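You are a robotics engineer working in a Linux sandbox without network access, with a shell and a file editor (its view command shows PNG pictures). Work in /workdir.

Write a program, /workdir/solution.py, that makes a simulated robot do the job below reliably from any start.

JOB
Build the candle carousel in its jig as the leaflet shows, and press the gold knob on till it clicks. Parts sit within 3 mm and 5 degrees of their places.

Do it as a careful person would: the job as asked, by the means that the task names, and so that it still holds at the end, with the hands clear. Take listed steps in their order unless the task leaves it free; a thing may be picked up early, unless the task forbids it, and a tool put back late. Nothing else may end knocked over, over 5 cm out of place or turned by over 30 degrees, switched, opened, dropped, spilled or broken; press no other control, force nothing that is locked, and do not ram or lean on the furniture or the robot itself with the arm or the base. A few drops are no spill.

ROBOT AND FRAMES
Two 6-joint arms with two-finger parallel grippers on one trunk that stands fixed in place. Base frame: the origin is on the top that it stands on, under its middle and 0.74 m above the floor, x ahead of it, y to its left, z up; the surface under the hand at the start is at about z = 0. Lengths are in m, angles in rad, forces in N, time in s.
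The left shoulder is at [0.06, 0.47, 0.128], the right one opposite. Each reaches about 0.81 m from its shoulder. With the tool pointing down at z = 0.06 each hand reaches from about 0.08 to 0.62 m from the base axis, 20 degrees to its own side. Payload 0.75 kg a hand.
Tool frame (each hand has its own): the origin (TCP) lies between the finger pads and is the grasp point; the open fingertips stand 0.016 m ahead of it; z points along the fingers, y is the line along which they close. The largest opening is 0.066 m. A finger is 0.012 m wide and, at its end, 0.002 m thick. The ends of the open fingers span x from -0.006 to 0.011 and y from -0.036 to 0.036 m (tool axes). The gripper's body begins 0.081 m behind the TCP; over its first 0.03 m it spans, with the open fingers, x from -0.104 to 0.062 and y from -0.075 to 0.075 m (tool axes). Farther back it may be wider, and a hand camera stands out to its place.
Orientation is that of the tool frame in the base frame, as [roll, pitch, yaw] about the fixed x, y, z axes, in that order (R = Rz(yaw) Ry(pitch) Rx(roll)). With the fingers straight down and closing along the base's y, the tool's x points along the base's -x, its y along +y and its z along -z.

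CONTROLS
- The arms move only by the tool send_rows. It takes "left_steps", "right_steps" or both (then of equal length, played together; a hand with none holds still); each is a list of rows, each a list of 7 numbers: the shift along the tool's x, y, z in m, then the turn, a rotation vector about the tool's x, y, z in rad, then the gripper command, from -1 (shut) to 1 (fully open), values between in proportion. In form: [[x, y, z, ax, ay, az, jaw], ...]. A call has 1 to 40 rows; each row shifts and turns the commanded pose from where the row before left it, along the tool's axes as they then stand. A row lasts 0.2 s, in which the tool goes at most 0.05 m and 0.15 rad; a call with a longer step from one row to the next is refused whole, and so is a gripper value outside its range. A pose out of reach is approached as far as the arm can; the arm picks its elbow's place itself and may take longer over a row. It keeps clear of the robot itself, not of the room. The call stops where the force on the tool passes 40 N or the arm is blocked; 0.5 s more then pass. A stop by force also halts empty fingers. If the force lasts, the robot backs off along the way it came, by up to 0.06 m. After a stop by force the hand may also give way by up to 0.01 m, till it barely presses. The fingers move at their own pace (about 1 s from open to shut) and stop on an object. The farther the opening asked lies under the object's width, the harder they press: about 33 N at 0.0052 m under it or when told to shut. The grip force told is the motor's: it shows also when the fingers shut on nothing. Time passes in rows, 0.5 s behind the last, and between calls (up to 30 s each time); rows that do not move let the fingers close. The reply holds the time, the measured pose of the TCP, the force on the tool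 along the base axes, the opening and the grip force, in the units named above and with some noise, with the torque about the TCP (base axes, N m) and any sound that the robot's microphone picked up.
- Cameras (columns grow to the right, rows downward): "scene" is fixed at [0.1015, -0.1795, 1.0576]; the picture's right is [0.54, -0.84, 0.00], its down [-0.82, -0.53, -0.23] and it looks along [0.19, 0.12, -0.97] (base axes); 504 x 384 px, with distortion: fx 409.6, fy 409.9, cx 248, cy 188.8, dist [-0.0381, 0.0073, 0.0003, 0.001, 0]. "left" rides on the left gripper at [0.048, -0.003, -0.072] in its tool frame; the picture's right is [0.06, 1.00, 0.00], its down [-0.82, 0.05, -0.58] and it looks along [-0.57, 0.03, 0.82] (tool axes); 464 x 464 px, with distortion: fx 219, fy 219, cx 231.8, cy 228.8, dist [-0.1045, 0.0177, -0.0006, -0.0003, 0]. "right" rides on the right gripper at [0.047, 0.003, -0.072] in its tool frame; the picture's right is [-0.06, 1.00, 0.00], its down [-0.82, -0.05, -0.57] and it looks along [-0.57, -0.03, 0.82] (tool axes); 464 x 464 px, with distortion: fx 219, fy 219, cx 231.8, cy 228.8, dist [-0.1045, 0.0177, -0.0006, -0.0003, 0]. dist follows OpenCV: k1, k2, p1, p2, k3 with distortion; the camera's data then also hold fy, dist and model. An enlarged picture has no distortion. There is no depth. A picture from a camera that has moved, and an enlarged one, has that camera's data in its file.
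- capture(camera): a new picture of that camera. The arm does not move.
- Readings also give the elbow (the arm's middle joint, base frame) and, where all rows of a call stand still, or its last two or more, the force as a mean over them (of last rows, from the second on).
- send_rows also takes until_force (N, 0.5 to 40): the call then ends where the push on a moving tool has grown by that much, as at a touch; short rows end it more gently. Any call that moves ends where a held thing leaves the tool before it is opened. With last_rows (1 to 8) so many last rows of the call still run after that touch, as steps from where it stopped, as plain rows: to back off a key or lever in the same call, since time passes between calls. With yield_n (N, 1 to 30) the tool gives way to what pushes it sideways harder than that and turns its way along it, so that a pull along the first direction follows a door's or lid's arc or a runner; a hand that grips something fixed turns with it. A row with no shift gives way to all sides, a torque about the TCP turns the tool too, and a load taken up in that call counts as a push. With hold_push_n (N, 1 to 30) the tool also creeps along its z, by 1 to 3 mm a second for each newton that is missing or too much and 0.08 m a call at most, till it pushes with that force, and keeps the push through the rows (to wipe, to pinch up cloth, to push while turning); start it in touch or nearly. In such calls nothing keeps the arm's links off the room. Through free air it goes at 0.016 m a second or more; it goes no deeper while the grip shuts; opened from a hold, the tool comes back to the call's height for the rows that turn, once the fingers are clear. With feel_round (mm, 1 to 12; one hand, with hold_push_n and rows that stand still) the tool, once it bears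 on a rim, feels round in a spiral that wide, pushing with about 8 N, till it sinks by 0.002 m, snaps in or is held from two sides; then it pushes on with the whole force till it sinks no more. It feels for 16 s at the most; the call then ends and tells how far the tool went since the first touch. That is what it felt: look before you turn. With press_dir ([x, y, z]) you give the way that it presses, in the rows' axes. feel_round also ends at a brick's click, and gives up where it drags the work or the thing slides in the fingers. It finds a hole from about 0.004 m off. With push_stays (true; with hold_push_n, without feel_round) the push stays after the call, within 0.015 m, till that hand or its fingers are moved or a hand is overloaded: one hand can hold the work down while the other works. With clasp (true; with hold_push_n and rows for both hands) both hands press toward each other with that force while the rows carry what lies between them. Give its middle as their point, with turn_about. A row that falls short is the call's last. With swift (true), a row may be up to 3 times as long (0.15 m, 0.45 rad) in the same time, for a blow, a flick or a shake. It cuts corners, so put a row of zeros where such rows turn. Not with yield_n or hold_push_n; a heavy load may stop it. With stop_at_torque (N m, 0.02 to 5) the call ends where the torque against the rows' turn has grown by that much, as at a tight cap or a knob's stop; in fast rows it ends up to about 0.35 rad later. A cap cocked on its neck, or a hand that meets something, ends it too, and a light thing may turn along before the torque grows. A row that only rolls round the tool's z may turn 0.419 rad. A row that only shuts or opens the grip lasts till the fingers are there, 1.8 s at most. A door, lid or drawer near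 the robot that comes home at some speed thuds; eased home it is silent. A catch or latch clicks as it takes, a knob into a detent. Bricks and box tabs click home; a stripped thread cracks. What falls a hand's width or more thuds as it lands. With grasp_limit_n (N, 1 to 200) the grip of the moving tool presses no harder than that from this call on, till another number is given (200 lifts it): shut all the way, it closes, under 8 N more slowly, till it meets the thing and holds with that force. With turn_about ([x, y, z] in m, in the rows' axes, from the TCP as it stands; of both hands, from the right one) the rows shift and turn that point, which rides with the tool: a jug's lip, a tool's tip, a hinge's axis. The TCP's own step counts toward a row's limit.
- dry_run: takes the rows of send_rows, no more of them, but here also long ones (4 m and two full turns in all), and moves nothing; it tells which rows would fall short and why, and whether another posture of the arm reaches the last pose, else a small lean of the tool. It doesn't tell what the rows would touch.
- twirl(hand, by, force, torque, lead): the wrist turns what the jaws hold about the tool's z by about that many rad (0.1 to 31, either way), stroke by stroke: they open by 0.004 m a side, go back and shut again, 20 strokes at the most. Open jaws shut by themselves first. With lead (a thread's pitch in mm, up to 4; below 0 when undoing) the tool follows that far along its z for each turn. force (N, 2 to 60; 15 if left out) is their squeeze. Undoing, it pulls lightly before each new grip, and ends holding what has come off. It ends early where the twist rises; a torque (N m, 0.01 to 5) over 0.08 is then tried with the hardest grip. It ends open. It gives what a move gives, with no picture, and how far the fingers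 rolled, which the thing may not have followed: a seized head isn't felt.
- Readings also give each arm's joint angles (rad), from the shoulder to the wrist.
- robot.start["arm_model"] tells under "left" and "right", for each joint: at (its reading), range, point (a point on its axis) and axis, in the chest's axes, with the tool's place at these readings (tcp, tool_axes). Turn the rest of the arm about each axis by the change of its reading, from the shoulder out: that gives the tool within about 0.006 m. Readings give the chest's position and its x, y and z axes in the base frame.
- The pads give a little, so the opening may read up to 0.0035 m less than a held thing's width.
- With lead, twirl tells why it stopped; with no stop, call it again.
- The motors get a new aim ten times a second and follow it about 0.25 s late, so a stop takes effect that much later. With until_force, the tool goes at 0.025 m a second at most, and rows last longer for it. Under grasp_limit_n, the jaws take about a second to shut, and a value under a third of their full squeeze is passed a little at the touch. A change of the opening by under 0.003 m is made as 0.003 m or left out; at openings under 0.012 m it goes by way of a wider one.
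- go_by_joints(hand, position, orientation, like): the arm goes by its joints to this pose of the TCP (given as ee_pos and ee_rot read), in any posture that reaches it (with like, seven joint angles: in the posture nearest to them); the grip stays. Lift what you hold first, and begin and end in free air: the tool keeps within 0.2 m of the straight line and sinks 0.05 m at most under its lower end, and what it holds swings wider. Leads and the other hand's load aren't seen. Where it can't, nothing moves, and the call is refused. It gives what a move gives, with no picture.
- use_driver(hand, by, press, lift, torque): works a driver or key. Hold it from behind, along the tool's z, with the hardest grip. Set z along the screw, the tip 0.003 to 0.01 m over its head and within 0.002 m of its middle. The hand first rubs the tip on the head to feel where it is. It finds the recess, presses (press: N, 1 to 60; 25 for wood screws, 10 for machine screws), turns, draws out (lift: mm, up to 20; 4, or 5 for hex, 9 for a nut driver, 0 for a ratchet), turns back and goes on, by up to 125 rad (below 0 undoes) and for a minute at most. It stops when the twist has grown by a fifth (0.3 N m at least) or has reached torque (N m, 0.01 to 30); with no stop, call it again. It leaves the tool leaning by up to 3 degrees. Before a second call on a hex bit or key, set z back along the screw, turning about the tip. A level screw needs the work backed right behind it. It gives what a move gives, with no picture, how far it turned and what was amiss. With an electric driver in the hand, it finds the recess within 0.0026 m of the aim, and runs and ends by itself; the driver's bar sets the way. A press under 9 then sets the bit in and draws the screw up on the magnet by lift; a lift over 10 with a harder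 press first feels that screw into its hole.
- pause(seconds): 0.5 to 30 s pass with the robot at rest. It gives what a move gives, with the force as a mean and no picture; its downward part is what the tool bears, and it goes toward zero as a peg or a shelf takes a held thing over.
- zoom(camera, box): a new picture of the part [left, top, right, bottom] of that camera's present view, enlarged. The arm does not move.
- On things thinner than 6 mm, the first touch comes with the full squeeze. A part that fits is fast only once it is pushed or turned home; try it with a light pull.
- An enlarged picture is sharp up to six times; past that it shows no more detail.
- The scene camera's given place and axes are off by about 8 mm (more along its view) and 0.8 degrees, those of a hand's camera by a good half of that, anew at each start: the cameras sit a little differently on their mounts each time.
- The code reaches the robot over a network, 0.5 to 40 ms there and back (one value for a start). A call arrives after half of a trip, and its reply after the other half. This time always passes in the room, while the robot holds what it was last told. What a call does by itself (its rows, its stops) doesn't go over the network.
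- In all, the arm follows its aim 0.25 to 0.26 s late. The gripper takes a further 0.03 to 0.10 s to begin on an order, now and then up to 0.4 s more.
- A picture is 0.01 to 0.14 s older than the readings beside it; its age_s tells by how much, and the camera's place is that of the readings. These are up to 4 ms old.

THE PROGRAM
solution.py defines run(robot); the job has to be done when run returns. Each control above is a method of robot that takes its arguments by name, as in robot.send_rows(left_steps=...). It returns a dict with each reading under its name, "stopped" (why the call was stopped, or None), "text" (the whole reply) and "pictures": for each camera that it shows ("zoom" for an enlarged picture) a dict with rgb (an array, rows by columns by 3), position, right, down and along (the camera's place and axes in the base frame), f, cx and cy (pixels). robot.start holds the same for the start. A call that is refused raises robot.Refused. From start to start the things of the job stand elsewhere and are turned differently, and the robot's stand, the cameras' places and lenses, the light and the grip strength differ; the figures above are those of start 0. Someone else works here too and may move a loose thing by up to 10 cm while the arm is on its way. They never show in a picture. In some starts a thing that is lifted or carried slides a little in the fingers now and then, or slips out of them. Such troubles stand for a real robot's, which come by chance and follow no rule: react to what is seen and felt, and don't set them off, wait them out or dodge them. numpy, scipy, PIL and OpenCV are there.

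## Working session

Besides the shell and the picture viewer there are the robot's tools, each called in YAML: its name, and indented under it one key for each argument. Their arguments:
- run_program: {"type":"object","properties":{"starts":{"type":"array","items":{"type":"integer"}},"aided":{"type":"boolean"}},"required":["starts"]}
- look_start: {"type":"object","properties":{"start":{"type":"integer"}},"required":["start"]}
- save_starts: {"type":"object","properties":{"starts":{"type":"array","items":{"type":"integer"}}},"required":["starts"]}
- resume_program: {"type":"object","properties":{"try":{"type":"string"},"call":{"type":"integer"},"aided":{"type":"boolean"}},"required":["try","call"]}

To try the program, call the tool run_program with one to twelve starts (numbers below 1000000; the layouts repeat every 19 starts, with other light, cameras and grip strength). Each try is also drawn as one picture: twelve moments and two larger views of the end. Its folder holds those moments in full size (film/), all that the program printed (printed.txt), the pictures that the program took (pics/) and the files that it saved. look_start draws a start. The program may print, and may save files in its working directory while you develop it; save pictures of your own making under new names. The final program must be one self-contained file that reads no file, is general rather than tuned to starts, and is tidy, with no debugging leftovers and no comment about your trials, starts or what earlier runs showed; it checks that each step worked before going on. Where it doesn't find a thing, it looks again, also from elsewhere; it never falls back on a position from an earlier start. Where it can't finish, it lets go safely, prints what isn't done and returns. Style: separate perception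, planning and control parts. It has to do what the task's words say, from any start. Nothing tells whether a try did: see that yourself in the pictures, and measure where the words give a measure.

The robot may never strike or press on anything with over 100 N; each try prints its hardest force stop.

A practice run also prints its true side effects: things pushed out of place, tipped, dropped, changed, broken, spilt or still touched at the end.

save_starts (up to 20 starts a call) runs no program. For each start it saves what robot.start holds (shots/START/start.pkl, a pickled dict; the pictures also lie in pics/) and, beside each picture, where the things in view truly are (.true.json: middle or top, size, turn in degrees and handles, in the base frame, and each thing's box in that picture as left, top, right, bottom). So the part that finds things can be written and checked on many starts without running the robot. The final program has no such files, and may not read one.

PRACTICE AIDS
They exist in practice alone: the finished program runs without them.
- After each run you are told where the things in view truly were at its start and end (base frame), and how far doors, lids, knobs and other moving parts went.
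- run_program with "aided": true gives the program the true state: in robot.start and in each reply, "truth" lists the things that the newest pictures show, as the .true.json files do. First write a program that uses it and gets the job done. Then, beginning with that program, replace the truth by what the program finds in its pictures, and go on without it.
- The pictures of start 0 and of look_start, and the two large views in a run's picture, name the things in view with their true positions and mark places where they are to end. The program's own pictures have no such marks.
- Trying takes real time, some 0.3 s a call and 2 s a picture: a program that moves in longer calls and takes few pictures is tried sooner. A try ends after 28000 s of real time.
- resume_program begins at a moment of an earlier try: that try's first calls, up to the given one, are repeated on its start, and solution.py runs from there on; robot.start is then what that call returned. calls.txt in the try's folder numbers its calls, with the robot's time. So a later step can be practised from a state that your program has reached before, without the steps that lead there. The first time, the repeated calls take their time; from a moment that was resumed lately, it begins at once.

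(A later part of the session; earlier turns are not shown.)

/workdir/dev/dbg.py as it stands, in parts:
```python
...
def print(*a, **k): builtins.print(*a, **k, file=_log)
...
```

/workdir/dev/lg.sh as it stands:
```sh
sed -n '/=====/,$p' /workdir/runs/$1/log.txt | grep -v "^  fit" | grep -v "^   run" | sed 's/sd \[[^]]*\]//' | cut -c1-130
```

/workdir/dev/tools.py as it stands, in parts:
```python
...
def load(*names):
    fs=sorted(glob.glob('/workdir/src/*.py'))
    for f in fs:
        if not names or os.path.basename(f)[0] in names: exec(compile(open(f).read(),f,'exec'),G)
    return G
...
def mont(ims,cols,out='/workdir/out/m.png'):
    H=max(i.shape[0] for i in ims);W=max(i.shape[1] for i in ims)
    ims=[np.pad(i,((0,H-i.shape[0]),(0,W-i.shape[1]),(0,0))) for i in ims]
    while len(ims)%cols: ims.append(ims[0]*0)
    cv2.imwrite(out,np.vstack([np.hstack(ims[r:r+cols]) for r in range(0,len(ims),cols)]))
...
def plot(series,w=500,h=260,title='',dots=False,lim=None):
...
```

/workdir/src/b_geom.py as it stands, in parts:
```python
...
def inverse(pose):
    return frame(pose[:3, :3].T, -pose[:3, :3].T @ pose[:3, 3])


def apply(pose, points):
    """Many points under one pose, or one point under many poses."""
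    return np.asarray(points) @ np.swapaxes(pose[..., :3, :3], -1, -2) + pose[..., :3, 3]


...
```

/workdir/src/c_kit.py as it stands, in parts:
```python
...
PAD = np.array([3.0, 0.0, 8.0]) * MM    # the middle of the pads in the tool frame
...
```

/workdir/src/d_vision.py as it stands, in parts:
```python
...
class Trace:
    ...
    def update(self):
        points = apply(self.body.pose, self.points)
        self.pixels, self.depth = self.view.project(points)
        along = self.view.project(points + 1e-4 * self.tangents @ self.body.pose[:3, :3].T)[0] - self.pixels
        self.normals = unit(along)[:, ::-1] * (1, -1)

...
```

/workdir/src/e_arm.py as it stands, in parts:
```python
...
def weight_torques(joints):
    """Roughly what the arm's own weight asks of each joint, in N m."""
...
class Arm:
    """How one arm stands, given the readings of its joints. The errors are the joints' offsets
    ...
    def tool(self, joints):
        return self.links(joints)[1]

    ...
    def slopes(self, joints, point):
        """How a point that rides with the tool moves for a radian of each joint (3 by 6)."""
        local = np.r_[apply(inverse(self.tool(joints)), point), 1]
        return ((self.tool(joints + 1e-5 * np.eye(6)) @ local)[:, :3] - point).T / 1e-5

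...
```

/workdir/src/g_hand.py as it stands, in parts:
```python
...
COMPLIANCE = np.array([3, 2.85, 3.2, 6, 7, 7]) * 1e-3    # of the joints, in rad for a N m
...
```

```bash
cd /workdir; cat > dev/tl.sh <<'E'
sh /workdir/dev/lg.sh $1 | grep -v '^  File\|^    \|^Traceback\|^<run\|^$' | sed 's/\(\.[0-9]\)[0-9]\{5,\}/\1/g; s/  */ /g; s/\[ /[/g; s/ \]/]/g' | tail -$2
E
grep -h "slid\|^gripped" runs/022_start*/log.txt | awk '{print $1,$2,$4}' | grep gripped | sort | uniq -c | awk '{printf "%s:%s:%s ",$3,$4,$1}'; echo; grep "slid" runs/022_start*/log.txt | sed 's/\(\.[0-9][0-9]\)[0-9]\{5,\}/\1/g; s/  */ /g; s/runs.022_start//; s/log.txt://' ; for s in 20 24; do sed -n '/===== turnt/,$p' runs/022_start$s/log.txt | grep -v '^  File\|^    ' | head -14 | cut -c1-150; done
```

```text
bar:0.0252:1 bar:0.0255:2 bar:0.0256:2 bar:0.0257:1 candle:0.0134:2 candle:0.0135:10 candle:0.0136:5 candle:0.0137:12 fan:0.0303:1 fan:0.0305:1 fan:0.0306:1 fan:0.0309:1 knob:0.0187:1 knob:0.0189:3 knob:0.0191:1 pillar:0.016:1 pillar:0.0162:3 pillar:0.0163:3 pillar:0.0166:2 pillar:0.0168:1 snowman:0.0181:2 snowman:0.0182:1 snowman:0.0183:4 snowman:0.0184:9 snowman:0.0185:6 turntable:0.0065:1 turntable:0.0066:3 turntable:0.0067:6 
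20/slid [ 0.1 -4.11 -23.91 -2. -0.05 -0.01] 0.25 0.01
23/slid [ 0. 0. -6. 0. 0. 0.] 0.46 0.29
23/slid [ 0. 0. 11. 0. 0. 0.] -0.00 -0.10
24/slid [ -9.63 -7.55 -22.01 -3.7 4.72 0.14] 0.10 0.04
36/slid [ -6.74 8.54 -14.56 9.42 7.43 -0. ] 0.43 0.37
===== turntable left 45.0 125.77817459305201 Seat 177.6
  fit 33 inspect: turntable 0.69 [ 0.67 -0.96  0.59 -0.27 -0.2   0.41]
  fit 34 inspect: turntable 0.70 [ 0.04  0.83 -2.05  0.09  0.03  0.04]
  fit 35 inspect: turntable 0.64 [-0.17 -0.05  0.7  -0.03  0.03  0.05]
reached [-0.4   0.07  0.11  0.24 -0.12 -0.19]
gripped turntable left 0.0066
slid [  0.1   -4.11 -23.91  -2.    -0.05  -0.01] 0.25094968186559785 0.0189530677706454
  fit 36 observe: turntable 0.45 [-2.18  1.97 -1.7   1.18  0.59  0.37]
!!!!! the left arm was stopped: stopped in row 12 (left hand): the held thing left the tool; the commanded pose is now the measured one
", line 1523, in go
<run_path>.Trouble: the left arm was stopped: stopped in row 12 (left hand): the held thing left the tool; the commanded pose is now the measured one

===== turntable right 45.0 125.77817459305201 Seat 146.5
  fit 24 inspect: turntable 0.77 [ 0.48 -0.68 -0.92 -0.16  0.03  0.17]
  fit 25 inspect: turntable 0.69 [ 0.11  0.63 -1.09  0.05  0.11  0.02]
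  fit 26 inspect: turntable 0.66 [ 0.07 -0.27  0.64 -0.08 -0.02  0.02]
reached [ 0.33  0.57 -0.07  0.08  0.14  0.13]
gripped turntable right 0.0066
  fit 27 observe: turntable 0.67 [ 0.3  -0.39  1.05  0.04  0.16  0.51]
  fit 28 observe: turntable 0.13 [-2.95 -1.16  1.19 -0.62  0.45 -0.19]; lens 0.18 [-0.41 -0.23  0.54 -0.   -0.17  0.07]; lens 0.27 [ 0.45 -0.7   1.69 
watch [-6.74 11.08 58.17] lean [-0.6  -1.55] [12.97 58.17] 0.13 [-1.6, 0.4, 13.3] 0.004
slid [ -9.63  -7.55 -22.01  -3.7    4.72   0.14] 0.10648017157704345 0.04637384051503473
  fit 29 observe: turntable 0.61 [ 1.72  8.33 -9.6   3.94 -1.66 -1.33]; lens 0.81 [ 0.27 -0.74  1.    0.02 -0.11  0.06]; lens 0.68 [-0.38 -0.85  1.83 
watch [-3.57 12.84 18.42] lean [ 1.07 -3.57] [13.33 18.42] 0.61 [0.6, 2.0, 33.5] 0.004
!!!!! send_rows was refused: row 1 steps farther than a row can; nothing moved
 ~~~~~~~~^^^^^^
```

View /workdir/runs/022_start20/film.png

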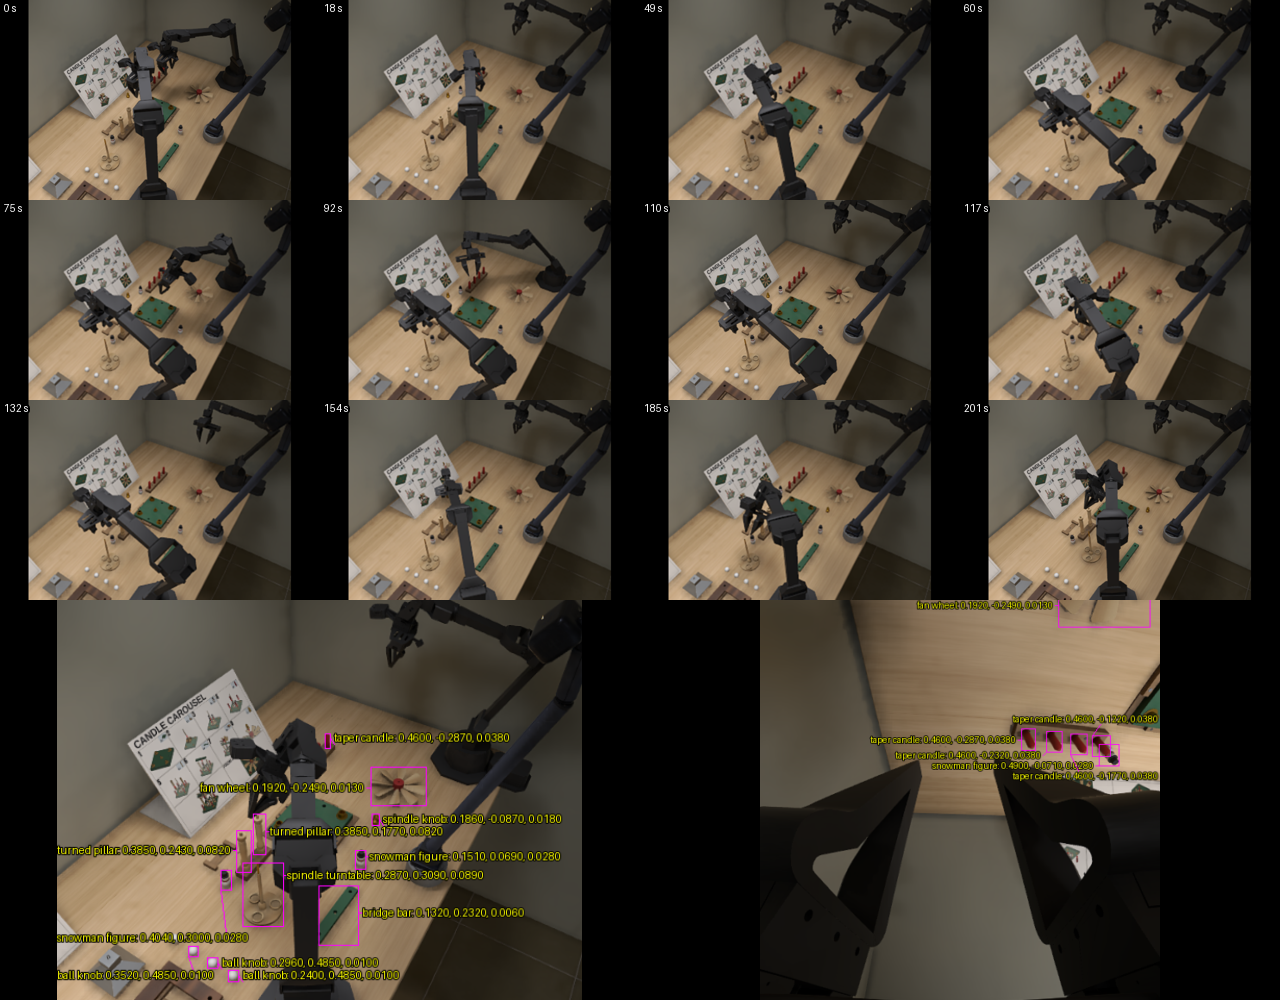

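```bash
cd /workdir; python3 - <<'E'
import cv2,numpy as np
a=[cv2.imread(f) for f in ('runs/022_start20/fit035.jpg','runs/022_start20/fit036.jpg','runs/022_start24/fit027.jpg','runs/022_start24/fit028.jpg')]
print([x.shape for x in a])
r1=np.hstack([a[0][:,:464],a[1][:,:928]]); r2=np.hstack([a[2][:,:464],a[3][:,:928]])
cv2.imwrite('out/m.png',np.vstack([r1,r2]))
E
tail -12 runs/022_start20/calls.txt | tr '\n' ';'; echo; tail -22 runs/022_start24/calls.txt | tr '\n' ';'; echo;  tail -6 runs/022_start19/calls.txt | tr '\n' ';'
```

```text
[(464, 928, 3), (464, 928, 3), (464, 928, 3), (464, 2320, 3)]
137 186.9 s zoom;138 189.5 s send_rows;139 191.8 s send_rows;140 191.8 s capture;141 191.8 s zoom;142 194.2 s send_rows;143 194.9 s send_rows;144 196.0 s send_rows;145 197.3 s send_rows;146 197.3 s capture;147 197.4 s zoom;148 201.2 s send_rows;
106 160.6 s capture;107 160.6 s zoom;108 163.0 s send_rows;109 163.7 s send_rows;110 164.8 s send_rows;111 166.2 s send_rows;112 166.2 s capture;113 166.2 s zoom;114 171.0 s send_rows;115 176.9 s send_rows;116 176.9 s capture;117 176.9 s capture;118 176.9 s zoom;119 176.9 s zoom;120 176.9 s zoom;121 181.1 s send_rows;122 183.6 s send_rows;123 183.6 s capture;124 183.6 s capture;125 183.7 s zoom;126 183.7 s zoom;127 183.7 s zoom;
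922 1023.0 s zoom;923 1025.3 s send_rows;924 1027.6 s send_rows;925 1028.3 s send_rows;926 1029.4 s send_rows;927 1032.1 s send_rows;
```

View /workdir/out/m.png

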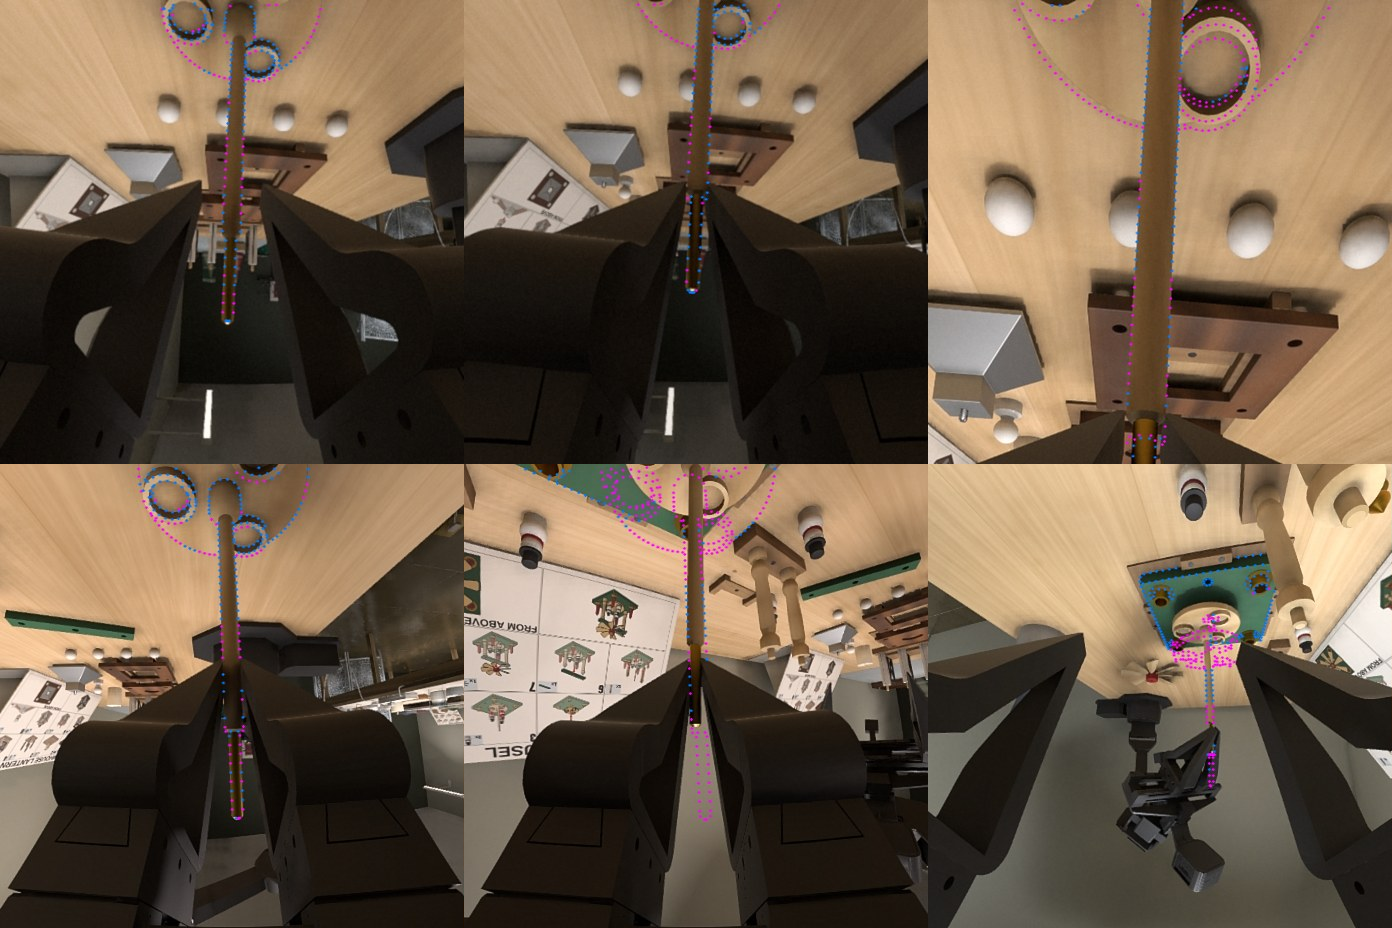

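```bash
cd /workdir; for s in 27:26 35:24 36:22 33:14; do echo "--- $s"; sh dev/tl.sh 022_start${s%:*} ${s#*:} | cut -c1-110; done; sh dev/tl.sh 022_start36 500 | grep -B3 -A2 slid
```

```text
--- 27:26
watch [3.71 -0.59 1.14] lean [-0.25 -0.01] [3.76 1.14] 0.79 [0.1, 0.2, 13.9] 0.0189
pushed 23 []
watch [4.43 -0.66 0.13] lean [-0.39 -0.21] [4.48 0.13] 0.79 [-1.7, -3.2, 13.4] 0.0186
pushed 27 []
watch [-0.1 0.89 18.57] lean [0.16 -0.11] [0.89 18.57] 0.75 [4.8, 8.1, 5.9] 0.0186
enter 10.0
watch [-0.16 -0.02 18.37] lean [0. 0.01] [0.16 18.37] 0.74 [3.5, 6.1, 6.9] 0.0186
watch [0.06 -0.47 18.65] lean [0.31 0.11] [0.47 18.65] 0.75 [3.7, 7.6, 5.9] 0.0186
enter 10.0
watch [0.36 0.11 18.36] lean [0.26 -0.] [0.38 18.36] 0.75 [4.4, 6.3, 8.2] 0.0186
watch [-0.05 1.51 18.33] lean [-0.13 0.] [1.51 18.33] 0.74 [4.4, 7.1, 6.0] 0.0186
enter 10.0
watch [-0.34 1.1 18.32] lean [-0.15 0.11] [1.15 18.32] 0.71 [3.9, 6.2, 8.0] 0.0186
watch [1.41 -0.54 18.18] lean [-0.11 -0.31] [1.51 18.18] 0.74 [5.0, 7.9, 5.5] 0.0186
enter 10.0
watch [0.47 0.23 18.27] lean [0.13 0.26] [0.52 18.27] 0.73 [3.6, 4.6, 7.2] 0.0186
watch [1. 0.26 18.35] lean [0.01 -0.23] [1.04 18.35] 0.72 [3.7, 6.3, 4.5] 0.0186
enter 10.0
watch [0.37 -0.15 18.22] lean [-0.26 -0.41] [0.4 18.22] 0.68 [3.6, 5.5, 8.2] 0.0186
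watch [1.3 0.84 18.3] lean [-0.08 -0.03] [1.55 18.3] 0.70 [4.2, 6.7, 5.3] 0.0186
enter 10.0
watch [0.92 0.18 18.24] lean [-0.41 -0.12] [0.94 18.24] 0.71 [2.6, 5.4, 7.5] 0.0186
watch [0.9 0.16 18.17] lean [-0.42 -0.66] [0.91 18.17] 0.71 [3.7, 6.5, 3.2] 0.0186
enter 10.0
watch [0.49 -0.14 18.1] lean [-0.39 -0.53] [0.51 18.1] 0.68 [2.7, 2.3, 4.1] 0.0186
!!!!! the knob doesn't go in
--- 35:24
watch [0.12 3.1 1.76] lean [-0.38 0.07] [3.11 1.76] 0.68 [-0.7, 0.2, 10.5] 0.0191
pushed 19 []
watch [0.6 3.2 1.6] lean [-0.28 0.01] [3.25 1.6] 0.67 [-1.7, -1.9, 12.7] 0.0191
pushed 23 []
watch [0.49 3.58 1.61] lean [-0.25 0.24] [3.61 1.61] 0.67 [2.6, 3.9, 19.3] 0.0191
pushed 27 []
watch [0.62 0.04 11.64] lean [-0.12 0.04] [0.62 11.64] 0.67 [5.7, 8.9, 1.7] 0.0191
enter 10.0
watch [0.53 0.22 7.78] lean [-0.25 -0.19] [0.57 7.78] 0.67 [4.9, 6.9, 2.6] 0.0191
watch [0.46 0.47 2.12] lean [-0.28 -0.22] [0.66 2.12] 0.69 [3.7, 6.5, 4.0] 0.0191
pushed 3 []
watch [0.02 2.85 2.09] lean [-0.29 -0.08] [2.85 2.09] 0.66 [-0.4, -1.9, 1.6] 0.0191
pushed 7 []
watch [0.19 3.97 2.13] lean [0.02 0.3] [3.98 2.13] 0.68 [-1.0, 0.3, 3.4] 0.0191
pushed 11 []
watch [0.6 2.96 1.93] lean [-0.26 -0.26] [3.02 1.93] 0.66 [4.6, 4.8, 12.3] 0.0191
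pushed 15 []
watch [-0.08 3.37 1.85] lean [-0.06 0.24] [3.37 1.85] 0.69 [-0.5, -1.7, 8.1] 0.0191
pushed 19 []
watch [0.08 3.53 1.74] lean [-0.19 0.23] [3.53 1.74] 0.70 [-0.9, -1.9, 13.9] 0.0191
pushed 23 []
watch [0.09 3.67 1.75] lean [-0.19 0.] [3.67 1.75] 0.68 [-0.4, -0.3, 16.2] 0.0191
pushed 27 []
!!!!! the knob doesn't go in
--- 36:22
watch [1.49 -0.73 18.35] lean [0.04 -0.12] [1.65 18.35] 0.63 [3.7, 5.3, 7.0] 0.0187
watch [1.37 0.99 13.79] lean [0.13 0.02] [1.69 13.79] 0.67 [4.4, 6.5, 1.0] 0.0187
enter 10.0
watch [0.39 1.56 7.87] lean [0.09 0.11] [1.61 7.87] 0.74 [3.7, 4.4, 1.3] 0.0187
watch [-0.15 1.21 1.03] lean [-0.35 -0.63] [1.22 1.03] 0.71 [2.2, 5.0, -0.2] 0.0187
pushed 3 []
watch [0.91 2.4 0.42] lean [-0.78 -1.05] [2.56 0.42] 0.61 [-0.1, -1.4, 0.2] 0.0187
pushed 7 []
watch [0.24 4.45 1.3] lean [-0.56 -0.81] [4.46 1.3] 0.74 [-0.1, -0.6, 2.7] 0.0187
pushed 11 []
watch [0.15 3.82 1.22] lean [-0.44 -0.69] [3.82 1.22] 0.76 [-1.2, -3.3, 5.3] 0.0187
pushed 15 []
watch [0.53 2.93 1.19] lean [-0.18 -0.34] [2.97 1.19] 0.75 [-0.7, -2.8, 9.3] 0.0187
pushed 19 []
watch [0.08 2.19 1.16] lean [-0.29 -0.39] [2.19 1.16] 0.75 [-2.5, -2.5, 12.0] 0.0187
pushed 23 []
watch [0.32 2.46 1.19] lean [-0.31 -0.42] [2.48 1.19] 0.72 [0.4, 0.2, 16.8] 0.0187
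pushed 27 []
watch [0.49 0.76 10.74] lean [0.29 0.63] [0.9 10.74] 0.73 [5.0, 8.5, 2.3] 0.0187
enter 10.0
watch [0.22 0.36 4.09] lean [0.33 0.64] [0.43 4.09] 0.75 [4.6, 7.6, 1.8] 0.0187
!!!!! the knob doesn't go in
--- 33:14
watch [0.16 0.59 24.47] lean [-0.09 0.06] [0.69 24.54] 0.95 [3.8, -6.0, 1.1] 0.0252
enter 20.0
watch [-0.08 -0.15 16.68] lean [-0.04 0.04] [0.22 16.72] 0.94 [3.8, -5.9, 1.8] 0.0252
watch [-0.13 -0.45 16.99] lean [-0.07 0.09] [0.49 17.1] 0.95 [1.3, -1.3, 0.1] 0.0252
enter 12.0
watch [0.47 -0.04 12.26] lean [-0.24 0.3] [0.47 12.63] 0.93 [2.5, -4.2, 1.3] 0.0252
watch [0.96 0.93 20.28] lean [-0.33 0.63] [1.38 21.05] 0.94 [4.5, -5.1, 5.3] 0.0252
watch [0.21 -0.29 22.95] lean [0.06 -0.09] [0.52 23.05] 0.94 [5.0, -7.1, 2.6] 0.0252
enter 20.0
watch [0.62 -1.28 15.64] lean [0.04 -0.] [1.5 15.64] 0.95 [5.0, -6.3, 2.4] 0.0252
watch [0.42 -1.57 15.95] lean [0.03 0.05] [1.83 16.01] 0.93 [3.2, -3.8, 0.2] 0.0252
watch [0.22 0.89 20.3] lean [-0.41 0.67] [0.92 21.11] 0.94 [4.4, -5.0, 3.8] 0.0252
!!!!! the left arm was stopped: stopped in row 4 (left hand): the held thing left the tool; the commanded pose
nd.opening - opening) > MM or self.miss(goal, points) < tolerance:
===== candle right 35.0 56.2 Seat 622.7
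reached [0.24 0.06 0.68 0.04 -0.02 0.03]
gripped candle right 0.0137
slid [-6.74 8.54 -14.56 9.42 7.43 -0.] 0.4 0.3
watch [-2.81 -2.05 33.65] lean [-0.1 0.3] [3.48 33.65] 0.94 [1.2, -0.5, 1.9] 0.0135
watch [0.36 0.34 17.6] lean [0.08 -0.] [0.49 17.6] 0.90 [0.5, 0.7, 1.8] 0.0135
```

```bash
cd /workdir/dev; cat > y2.py <<'E'
from tools import *
import itertools,collections
g=load(); globals().update(g)
rows=[]
for d in sorted(glob.glob(f'../runs/{sys.argv[1]}_start*')):
    S=pickle.load(open(d+'/sends.pkl','rb'))
    cur=[]
    for e in S+[dict(held=None,side='',by='')]:
        if e['held'] and e['by'] in('run','go_on'): cur.append(e)
        elif cur and (e['by']=='relax' or e['side']==''):
            q=cur[0]['q']; rows.append((q[2],d[-2:],cur[0]['held'],cur[0]['side'][0],len(cur),q)); cur=[]
rows.sort(key=lambda r:r[0])
for r in rows[:22]: print(*r[1:])
for lo,hi in((0,.6),(.6,.75),(.75,.9),(.9,1.1),(1.1,1.4),(1.4,3)):
    print(lo,hi,[r[4] for r in rows if lo<=r[0]<hi and r[2] not in('knob','bar')])
E
python3 y2.py 022
```

```text
36 candle r 13 [ 0.8   1.08  0.47  0.83  1.42 -1.38]
27 candle r 17 [ 1.02  0.92  0.62  0.04  1.25 -0.09]
22 candle r 19 [1.03 0.9  0.66 0.   1.2  0.02]
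35 candle r 4 [ 0.98  0.89  0.68  0.12  1.22 -0.01]
35 fan r 4 [1.05 0.51 0.83 0.02 1.47 0.27]
27 fan r 9 [ 1.08  0.5   0.84 -0.02  1.45  0.06]
36 fan r 12 [ 1.06  0.51  0.84  0.    1.47 -0.05]
36 knob r 32 [ 1.06  0.51  0.88  0.    1.43 -0.02]
27 knob r 28 [ 1.07  0.5   0.9  -0.    1.38  0.03]
35 knob r 36 [1.04 0.48 0.92 0.05 1.39 0.19]
36 pillar l 6 [-1.31  0.73  0.92  0.72  1.37 -1.41]
35 snowman l 4 [-1.31  0.81  0.93  0.72  1.54 -1.78]
22 snowman l 7 [-0.71  0.84  0.93 -0.8   1.58  1.81]
35 pillar l 12 [-1.33  0.72  0.95  0.79  1.36 -1.47]
35 snowman l 7 [-0.75  0.79  0.97 -0.59  1.6   1.85]
27 pillar l 13 [-1.32  0.69  0.98  0.74  1.32 -1.45]
36 snowman l 12 [-0.7   0.81  0.98 -0.73  1.63  1.97]
33 snowman l 12 [-0.77  0.81  0.98 -0.7   1.48  1.81]
33 pillar l 10 [-1.35  0.69  1.    0.81  1.3  -1.44]
33 bar l 22 [-0.99  0.41  1.01 -0.14  1.43  0.63]
33 snowman l 8 [-1.39  0.8   1.01  0.81  1.59 -1.92]
35 bar l 23 [-0.97  0.42  1.02 -0.14  1.45  0.6 ]
0 0.6 [13]
0.6 0.75 [17, 19, 4]
0.75 0.9 [4, 9, 12]
0.9 1.1 [6, 4, 7, 12, 7, 13, 12, 12, 10, 8, 24, 10, 4]
1.1 1.4 [3, 7, 7, 7, 7, 9, 8, 17, 4, 8, 21]
1.4 3 [5, 3, 9, 5, 12, 10, 4, 33, 35, 16, 23, 14, 7, 6, 4, 18, 3, 5, 8, 8, 5, 12, 8, 3, 9, 7, 12, 5, 15, 19, 7, 7, 12, 16, 5, 20, 7, 14, 12, 3, 7]
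```

```bash
cd /workdir/dev; cat > y3.py <<'E'
from tools import *
g=load(); globals().update(g)
np.set_printoptions(precision=1,suppress=True,linewidth=200)
S=pickle.load(open(f'../runs/{sys.argv[1]}/sends.pkl','rb'))
t0,t1=float(sys.argv[2]),float(sys.argv[3]); ref=None
for e in S:
    if t0<=e['t']<=t1 and e['held']:
        a=Arm(e['side']); p=apply(a.tool(e['q']),PAD); c=apply(a.tool(e['c']),PAD)
        if ref is None: ref=p; print(e['side'],e['q'].round(2))
        print(f"{e['t']:.0f} {e['by']:6} n{len(e['cmds']):2} pos",(p-ref)*1e3,'cmd',(c-ref)*1e3,'q-c',((e['q']-e['c'])*1e3).round().astype(int),'dq',((e['q']-e['q0'])*1e3).round().astype(int),np.round(e['f']).astype(int))
E
python3 y3.py 022_start22 655 700 | sed 's/  */ /g'; python3 y3.py 022_start35 1075 1112 | sed 's/  */ /g'
```

```text
right [1. 0.9 0.7 0. 1.2 0. ]
658 run n 9 pos [0. 0. 0.] cmd [-0.6 3.5 28.9] q-c [-3 41 6 -1 1 -6] dq [ -9 -76 210 18 -157 -20] [ 7 12 1]
660 run n 9 pos [-0.6 1.4 0.5] cmd [-0.2 3.2 28.5] q-c [-1 46 -7 -1 8 -5] dq [ 3 10 -20 -5 13 10] [ 7 11 1]
662 run n 9 pos [ 0. -0.4 0.6] cmd [ 0.4 2.3 28. ] q-c [ 0 43 -2 -4 8 -1] dq [-1 -8 14 -3 -5 2] [ 6 11 0]
665 run n 9 pos [ 0.2 -0.9 -1.7] cmd [ 0.6 2.4 27.5] q-c [-3 41 6 4 3 -8] dq [-3 0 8 10 -6 -9] [ 8 11 1]
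667 run n 9 pos [0. 0.7 6.7] cmd [ 0.7 2.6 28.1] q-c [ -1 37 -10 1 14 -6] dq [ 4 -3 -20 -7 13 6] [5 8 1]
671 run n 8 pos [2.3 0.4 5.8] cmd [ 0.9 2.9 28.2] q-c [ -4 50 -32 0 27 -11] dq [ -4 42 -82 1 61 -6] [4 8 0]
674 run n 8 pos [ 0.2 -0.3 0.1] cmd [ 0.7 2.8 28.2] q-c [-2 37 12 2 -3 -9] dq [ 3 -34 86 -2 -64 -2] [ 8 12 1]
676 go_on n 3 pos [-0.3 0.3 -7. ] cmd [ 0.8 3.1 21. ] q-c [ 1 43 -1 -5 7 -6] dq [ 1 1 21 0 -23 -1] [ 8 10 1]
679 go_on n 5 pos [ -0.1 0.9 -11.5] cmd [ 0.8 3.6 10.6] q-c [ -2 33 1 3 5 -12] dq [ -2 -3 21 7 -24 -8] [4 8 0]
681 go_on n 4 pos [-0.5 0.6 -9.5] cmd [0.3 3.3 7.7] q-c [ -1 27 -2 1 10 -11] dq [ 0 -1 -6 2 8 -6] [ 2 2 -1]
684 go_on n 5 pos [ -0.5 0.3 -11.3] cmd [-0.3 2.8 3.8] q-c [ -3 20 6 3 0 -10] dq [-1 0 6 1 -5 -3] [-1 -2 -2]
688 run n11 pos [-0. 1.3 4.5] cmd [ 0.4 3.6 28.5] q-c [ -1 43 -14 -1 17 -5] dq [ 1 13 -78 -2 67 4] [5 9 1]
691 run n 9 pos [0.7 0.5 4.1] cmd [ 0.7 2.8 28.1] q-c [ -2 43 -14 2 16 -3] dq [ -2 -7 16 1 -12 1] [ 2 2 -1]
694 go_on n 5 pos [-0. -0.2 -6.2] cmd [ 1. 3.3 20.9] q-c [-1 39 4 0 6 -8] dq [ 0 -1 35 1 -29 -2] [ 6 11 0]
697 go_on n 6 pos [ 0.4 0.4 -11.4] cmd [ 0.7 3.6 10.5] q-c [-2 33 -1 0 8 -6] dq [ 0 -2 22 0 -25 0] [5 7 1]
699 go_on n 4 pos [ -0.6 -0.1 -11.9] cmd [0.4 2.8 7.2] q-c [ -2 26 6 2 4 -12] dq [ 1 -3 6 1 0 -5] [-1 -3 -2]
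right [1.1 0.5 0.9 0. 1.4 0.2]
1078 run n11 pos [0. 0. 0.] cmd [-3. -3. 21.5] q-c [ 0 43 -8 -4 7 2] dq [ -5 36 -100 9 72 -6] [5 9 3]
1081 run n 9 pos [-0.1 -1.6 -0.1] cmd [-3.2 -3.3 21.5] q-c [-1 39 -1 -6 5 -1] dq [-1 -5 9 -1 -2 -4] [6 9 3]
1083 run n 9 pos [-0.8 -0.9 -0.8] cmd [-3.4 -2.8 21.5] q-c [-1 41 -3 -4 8 1] dq [ 1 4 -4 3 4 3] [4 8 2]
1085 go_on n 3 pos [-0.4 -0.2 -4.5] cmd [-2.6 -2.5 15.5] q-c [ 2 43 -13 -10 15 8] dq [ 2 -2 17 -6 -19 9] [5 7 2]
1089 run n10 pos [-0.8 -0.2 0.5] cmd [-2.6 -2.6 21.6] q-c [ 3 44 -11 -10 16 6] dq [ 1 7 -30 -2 27 3] [4 8 2]
1091 run n 9 pos [ 0. 0. -0.4] cmd [-2.2 -2.7 21.2] q-c [ 2 41 -5 -9 8 6] dq [ -2 -4 10 4 -12 -4] [4 8 2]
1094 run n 9 pos [ 1. -0. -0.3] cmd [-2.1 -2.9 21.2] q-c [ 1 46 -14 -9 13 7] dq [ -2 5 -10 1 7 1] [5 9 2]
1096 run n 9 pos [ 0.3 -0.7 -0.1] cmd [-2.5 -3.1 21.1] q-c [ -1 46 -15 -4 16 -1] dq [ -2 -3 4 6 1 -10] [5 8 3]
1098 go_on n 3 pos [ 0.4 -0.5 -6.7] cmd [-2.9 -3.1 14.4] q-c [ -2 50 -21 -3 20 -2] dq [ 0 -4 29 0 -25 -1] [5 8 3]
1101 go_on n 5 pos [ 0.2 -0.8 -11. ] cmd [-2.4 -3.3 4.2] q-c [ 1 33 -9 -7 5 2] dq [ 1 -16 43 -3 -39 2] [4 6 5]
1103 go_on n 4 pos [ -0.9 -1.5 -11.4] cmd [-3.2 -3.8 -1.1] q-c [ 2 25 -10 -10 3 6] dq [ 2 -3 5 -3 0 3] [3 5 5]
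1106 go_on n 4 pos [ -1.4 -2.8 -11.2] cmd [-3.6 -4.1 -6.6] q-c [ 2 15 -11 -11 3 3] dq [ 0 -5 7 -1 -1 0] [1 1 4]
1108 go_on n 5 pos [ -2.2 -3.1 -11.6] cmd [ -4. -4.8 -11.7] q-c [ 4 9 -14 -15 4 6] dq [ 2 -1 2 -4 2 2] [-1 -1 7]
1110 go_on n 5 pos [ -2.3 -3.2 -11.7] cmd [ -4.4 -5.1 -17. ] q-c [ 4 1 -16 -16 0 6] dq [ 0 -1 1 0 -1 0] [-1 0 10]
```

```bash
cd /workdir/dev; cat > y4.py <<'E'
from tools import *
g=load(); globals().update(g)
ims=[]
for run in ('022_start35','022_start22','022_start19'):
    S=pickle.load(open(f'../runs/{run}/sends.pkl','rb'))
    for j in (1,2):
        ser=[]
        for side in('left','right'):
            for sgn in(1,-1):
                E=[e for e in S if e['side']==side and e['by'] in('run','follow') and len(e['cmds'])>2 and np.sign(e['cmds'][-1][j]-e['cmds'][-3][j])==sgn]
                ser.append(([weight_torques(e['q'])[j] for e in E],[(e['q']-e['c'])[j]*1e3 for e in E]))
        ims.append(plot(ser,w=440,h=250,title=f'{run} j{j} L+ blue L- green R+ red R- yellow',dots=True))
    ims.append(plot([([e['t'] for e in S if e['side']==s and e['by'] in('run','follow')],[((e['q']-e['c']-weight_torques(e['q'])*COMPLIANCE)[1]*1e3) for e in S if e['side']==s and e['by'] in('run','follow')]) for s in('left','right')],w=440,h=250,title='shoulder resid vs t',dots=True))
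mont(ims,3)
E
python3 y4.py
```

```text
(no output)
```

View /workdir/out/m.png

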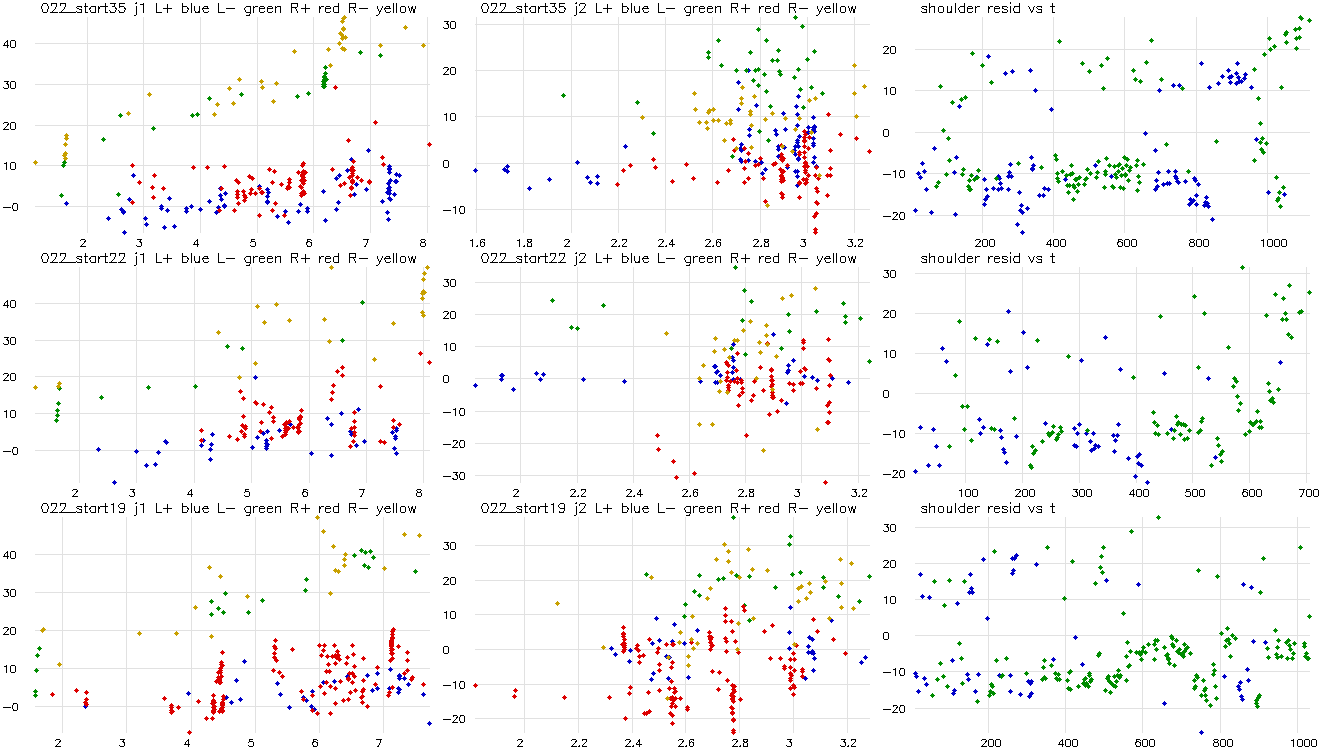

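```bash
cd /workdir/dev; cat > y5.py <<'E'
from tools import *
g=load(); globals().update(g)
ims=[]
D=[]
for d in sorted(glob.glob('../runs/022_start*')):
    for e in pickle.load(open(d+'/sends.pkl','rb')):
        a=Arm(e['side']); J=a.slopes(e['q'],a.tool(e['q'])[:3,3])
        D.append((d[-2:],e['side'],e['by'],e['held'],J.T@np.array(e['f']),e['q']-e['c'],weight_torques(e['q']),e['f']))
for j in (0,1,2):
    ser=[]
    for sel in (lambda x:x[2]=='follow',lambda x:x[2]=='run',lambda x:x[2]=='go_on',lambda x:x[2]=='go_on' and x[3]=='knob'):
        E=[x for x in D if sel(x)]
        ser.append(([(x[5]-x[6]*COMPLIANCE)[j]*1e3 for x in E],[x[4][j] for x in E]))
    ims.append(plot(ser,w=440,h=400,title=f'j{j}: reading torque vs (q-c-sag) mrad',dots=True,lim=(-45,45,-12,12)))
mont(ims,3)
E
python3 y5.py
```

```text
(no output)
```

View /workdir/out/m.png

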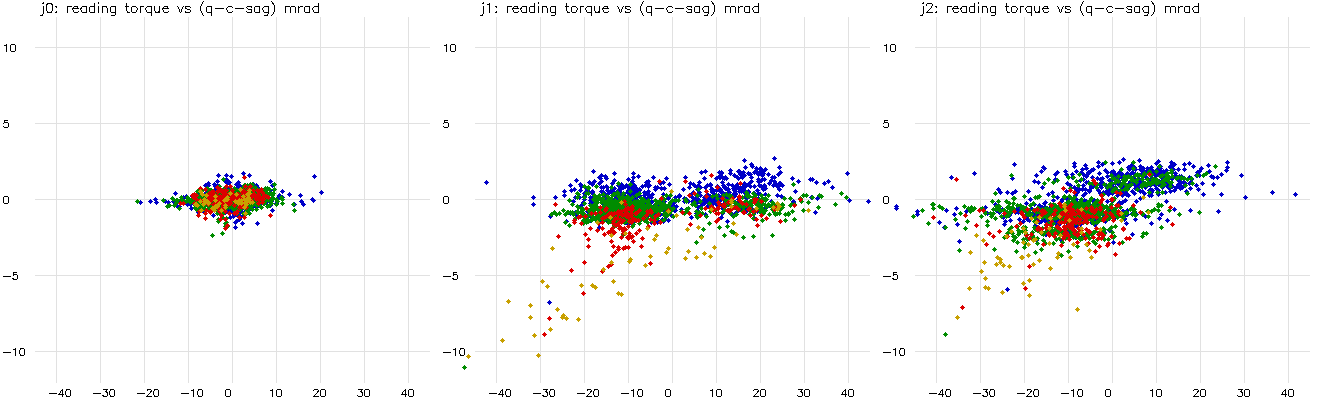

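```bash
cd /workdir; grep -h "^pushed" runs/022_start*/log.txt | grep -v "\[\]" | head; for s in 36 27; do sh dev/tl.sh 022_start$s 900 | sed -n '/===== knob/,$p' | tail -n +2 | sed -n '/===== knob/,$p;1,26p' | grep -v "^enter" | cut -c1-100 | paste -sd' ' | sed 's/watch/\n/g; s/lean \[[^]]*\]//g' | head -16; done
```

```text
reached [-0.1 -0.76 -0.69 0.08 0.21 -0.08] gripped knob right 0.0187 
 [2.51 2.2 31.9]  [3.33 31.9] 0.77 [-2.6, -6.5, -3.7] 0.0187 
 [0.13 -0.67 13.68]  [0.69 13.68] 0.75 [5.5, 8.7, 3.2] 0.0187 
 [0.54 -0.36 5.96]  [0.65 5.96] 0.76 [5.3, 8.1, 1.6] 0.0187 
 [0.65 0.23 2.39]  [0.69 2.39] 0.75 [4.5, 7.5, 4.6] 0.0187 pushed 3 [] 
 [0.98 0.1 2.32]  [0.99 2.32] 0.75 [3.3, 5.9, 7.7] 0.0187 pushed 7 [] 
 [0.35 0.46 2.29]  [0.58 2.29] 0.73 [2.6, 2.4, 7.9] 0.0187 pushed 11 [] 
 [0.85 1.22 2.15]  [1.49 2.15] 0.76 [2.3, 3.3, 10.8] 0.0187 pushed 15 [] 
 [1.51 2.6 2.11]  [3.01 2.11] 0.75 [-1.6, -3.6, 9.7] 0.0187 pushed 19 [] 
 [0.36 3.44 1.85]  [3.46 1.85] 0.76 [-1.0, -2.2, 11.7] 0.0187 pushed 23 [] 
 [0.16 3.06 1.28]  [3.07 1.28] 0.75 [2.4, 1.5, 19.0] 0.0187 pushed 27 [] 
 [-0.36 1.53 19.01]  [1.57 19.01] 0.73 [3.8, 6.5, 3.4] 0.0187 
 [-0.34 -1.31 18.6]  [1.36 18.6] 0.64 [4.1, 7.0, 4.8] 0.0187 
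 [-0.65 1.04 18.92]  [1.22 18.92] 0.70 [3.1, 6.4, 7.6] 0.0187 
 [0.47 1.35 18.92]  [1.43 18.92] 0.71 [4.6, 6.6, 5.0] 0.0187
reached [-0.73 0.4 -0.04 -0.12 0.09 0.09] gripped knob right 0.0189 
 [-0.66 -1.69 33.7]  [1.81 33.7] 0.77 [-3.2, -6.7, -3.2] 0.0189 
 [-0.32 0.05 14.34]  [0.32 14.34] 0.76 [5.4, 7.5, 2.7] 0.0189 
 [-0.2 -0.82 3.95]  [0.85 3.95] 0.77 [5.9, 8.1, 2.5] 0.0189 
 [1.81 -0.35 1.72]  [1.84 1.72] 0.79 [0.6, 1.1, 1.4] 0.0189 pushed 3 [] 
 [2.97 -0.68 2.16]  [3.05 2.16] 0.80 [2.0, 2.2, 1.9] 0.0189 pushed 7 [] 
 [2. -0.83 1.69]  [2.17 1.69] 0.79 [3.1, 4.2, 8.6] 0.0189 pushed 11 [] 
 [2.99 -0.57 1.67]  [3.04 1.67] 0.77 [0.3, 1.0, 9.8] 0.0189 pushed 15 [] 
 [3.13 -0.7 1.67]  [3.21 1.67] 0.79 [0.9, 3.1, 10.6] 0.0189 pushed 19 [] 
 [3.71 -0.59 1.14]  [3.76 1.14] 0.79 [0.1, 0.2, 13.9] 0.0189 pushed 23 [] 
 [4.43 -0.66 0.13]  [4.48 0.13] 0.79 [-1.7, -3.2, 13.4] 0.0186 pushed 27 [] 
 [-0.1 0.89 18.57]  [0.89 18.57] 0.75 [4.8, 8.1, 5.9] 0.0186 
 [-0.16 -0.02 18.37]  [0.16 18.37] 0.74 [3.5, 6.1, 6.9] 0.0186 
 [0.06 -0.47 18.65]  [0.47 18.65] 0.75 [3.7, 7.6, 5.9] 0.0186 
 [0.36 0.11 18.36]  [0.38 18.36] 0.75 [4.4, 6.3, 8.2] 0.0186
```

```bash
cd /workdir; for s in 19 22 27 29 33 35 36; do sh dev/tl.sh 022_start$s 2000 | awk -v s=$s '/=====/{if(n)printf "%s%s:%d/%d ",substr(k,1,2),substr(h,1,1),n,e; k=$2;h=$3;n=0;e=0} /^watch/{n++} /^enter/{e++} END{printf "%s:%d/%d  (%s)\n",k,n,e,s}'; done; sh dev/tl.sh 022_start33 2000 | sed -n '/===== bar/,$p' | cut -c1-100 | head -24
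```

```text
tul:5/1 snr:5/1 snl:5/1 snr:5/1 car:6/1 car:7/1 car:6/1 car:9/1 pir:5/1 pir:7/1 bal:5/1 bar:13/3 fan:0/0  (19)
tul:5/1 snr:6/1 snl:6/1 snl:5/1 car:7/1 car:5/1 car:6/1 candle:16/3  (22)
tur:5/1 snr:8/1 snl:6/1 snl:6/1 car:8/1 car:5/1 car:6/1 car:9/2 pil:8/1 pil:7/1 bal:23/7 far:7/2 knob:24/8  (27)
tul:5/1 snr:6/1 snl:5/1 snl:6/1 car:8/2 car:6/1 car:5/1 candle:0/0  (29)
tul:5/1 snl:6/1 snl:6/1 snl:6/1 car:12/2 car:7/1 car:5/1 car:5/1 cal:6/1 pil:7/1 pil:6/1 bar:13/4  (33)
tur:5/1 snl:5/1 snl:5/1 snl:5/1 car:7/1 car:5/1 car:9/2 car:6/1 pil:5/1 pil:8/2 bal:17/6 far:5/1 knob:30/4  (35)
tul:5/1 snr:14/3 snl:5/1 snl:6/1 car:5/1 car:6/1 car:11/2 car:8/1 pil:5/1 pil:5/1 bal:17/6 far:8/2 knob:26/5  (36)
===== bar left 20.0 20.5 Seat 1002.1
reached [0.68 0.06 1. 0.04 0.17 -0.11]
gripped bar left 0.0252
watch [-3.64 0.6 82.45] lean [-0.15 0.25] [3.85 82.75] 0.84 [3.8, -5.1, 1.9] 0.0252
watch [-1.04 0.14 56.45] lean [-0.07 -0.21] [1.09 56.7] 0.81 [4.8, -7.5, 2.1] 0.0252
enter 56.0
watch [0.04 0.6 53.4] lean [-0.22 0.1] [0.77 53.53] 0.95 [4.6, -5.8, 2.3] 0.0252
watch [-0.36 -0.51 23.66] lean [-0.11 0.28] [1.16 24.] 0.95 [0.8, -2.1, -1.2] 0.0252
watch [0.16 0.59 24.47] lean [-0.09 0.06] [0.69 24.54] 0.95 [3.8, -6.0, 1.1] 0.0252
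enter 20.0
watch [-0.08 -0.15 16.68] lean [-0.04 0.04] [0.22 16.72] 0.94 [3.8, -5.9, 1.8] 0.0252
watch [-0.13 -0.45 16.99] lean [-0.07 0.09] [0.49 17.1] 0.95 [1.3, -1.3, 0.1] 0.0252
enter 12.0
watch [0.47 -0.04 12.26] lean [-0.24 0.3] [0.47 12.63] 0.93 [2.5, -4.2, 1.3] 0.0252
watch [0.96 0.93 20.28] lean [-0.33 0.63] [1.38 21.05] 0.94 [4.5, -5.1, 5.3] 0.0252
watch [0.21 -0.29 22.95] lean [0.06 -0.09] [0.52 23.05] 0.94 [5.0, -7.1, 2.6] 0.0252
enter 20.0
watch [0.62 -1.28 15.64] lean [0.04 -0.] [1.5 15.64] 0.95 [5.0, -6.3, 2.4] 0.0252
watch [0.42 -1.57 15.95] lean [0.03 0.05] [1.83 16.01] 0.93 [3.2, -3.8, 0.2] 0.0252
watch [0.22 0.89 20.3] lean [-0.41 0.67] [0.92 21.11] 0.94 [4.4, -5.0, 3.8] 0.0252
!!!!! the left arm was stopped: stopped in row 4 (left hand): the held thing left the tool; the comm
nd.opening - opening) > MM or self.miss(goal, points) < tolerance:
```

```bash
cd /workdir/dev; cat > y6.py <<'E'
from tools import *
g=load(); globals().update(g)
np.set_printoptions(precision=1,suppress=True,linewidth=200)
out=[]
for d in sorted(glob.glob('../runs/022_start*')):
    S=pickle.load(open(d+'/sends.pkl','rb'))
    for i,e in enumerate(S[:-2]):
        if e['by']=='relax' and e['held']:
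            a=Arm(e['side']); ref=inverse(a.tool(e['q0']))
            r=[(apply(ref@a.tool(x['q']),PAD)-PAD)*1e3 for x in S[i:i+3]]
            out.append(np.ravel(r))
            if d.endswith('23'): print(e['held'],*r,e['q'].round(2),[x['f'] for x in S[i:i+3]])
out=np.array(out); print(out.mean(0),out.std(0),np.abs(out).max(0))
E
python3 y6.py; cd ..; grep -n "fit" runs/022_start23/log.txt | tail -2 | cut -c1-60; python3 - <<'E'
import cv2,glob,numpy as np
f=sorted(glob.glob('/workdir/runs/022_start23/fit*.jpg'))[-2:]
cv2.imwrite('/workdir/out/m.png',cv2.resize(np.vstack([cv2.imread(x)[:,:1856] for x in f]),None,fx=.7,fy=.7,interpolation=cv2.INTER_AREA))
E
```

```text
knob [-0.  0. -0.] [ 0.3 -0.2 -0.1] [  1.8  -0.1 -46.4] [ 1.2  0.5  1.6  0.   0.7 -0. ] [[-0.3, -0.7, -0.6], [0.2, -0.2, -0.5], [1.3, 5.0, -1.3]]
turntable [ 0.1 -0.1  0. ] [0.5 0.3 0.1] [  0.9   1.7 -44.3] [ 0.5  0.3  1.6  0.7  1.7 -2.1] [[1.1, 0.1, 0.8], [1.6, 0.2, -0.5], [-4.8, -1.8, -1.2]]
snowman [-0.7  0.8 -0.3] [-0.4  1.  -0.4] [  0.3   2.1 -45.9] [ 0.4  0.5  1.6  0.7  1.6 -2.3] [[-3.2, -1.5, -0.7], [-0.8, 0.2, -1.2], [-5.4, -1.9, 0.0]]
[ -0.1  -0.   -0.1  -0.1  -0.   -0.2   0.8   0.1 -45.2] [0.5 0.3 0.4 0.8 0.7 0.6 2.6 1.7 1.5] [ 2.2  0.8  2.8  2.6  2.2  2.9  6.9  4.3 52.9]
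84:  fit 51 observe: snowman 0.36 [-1.44 -2.66 -2.51 -0.41  
92:    self.fitter.make(move)
```

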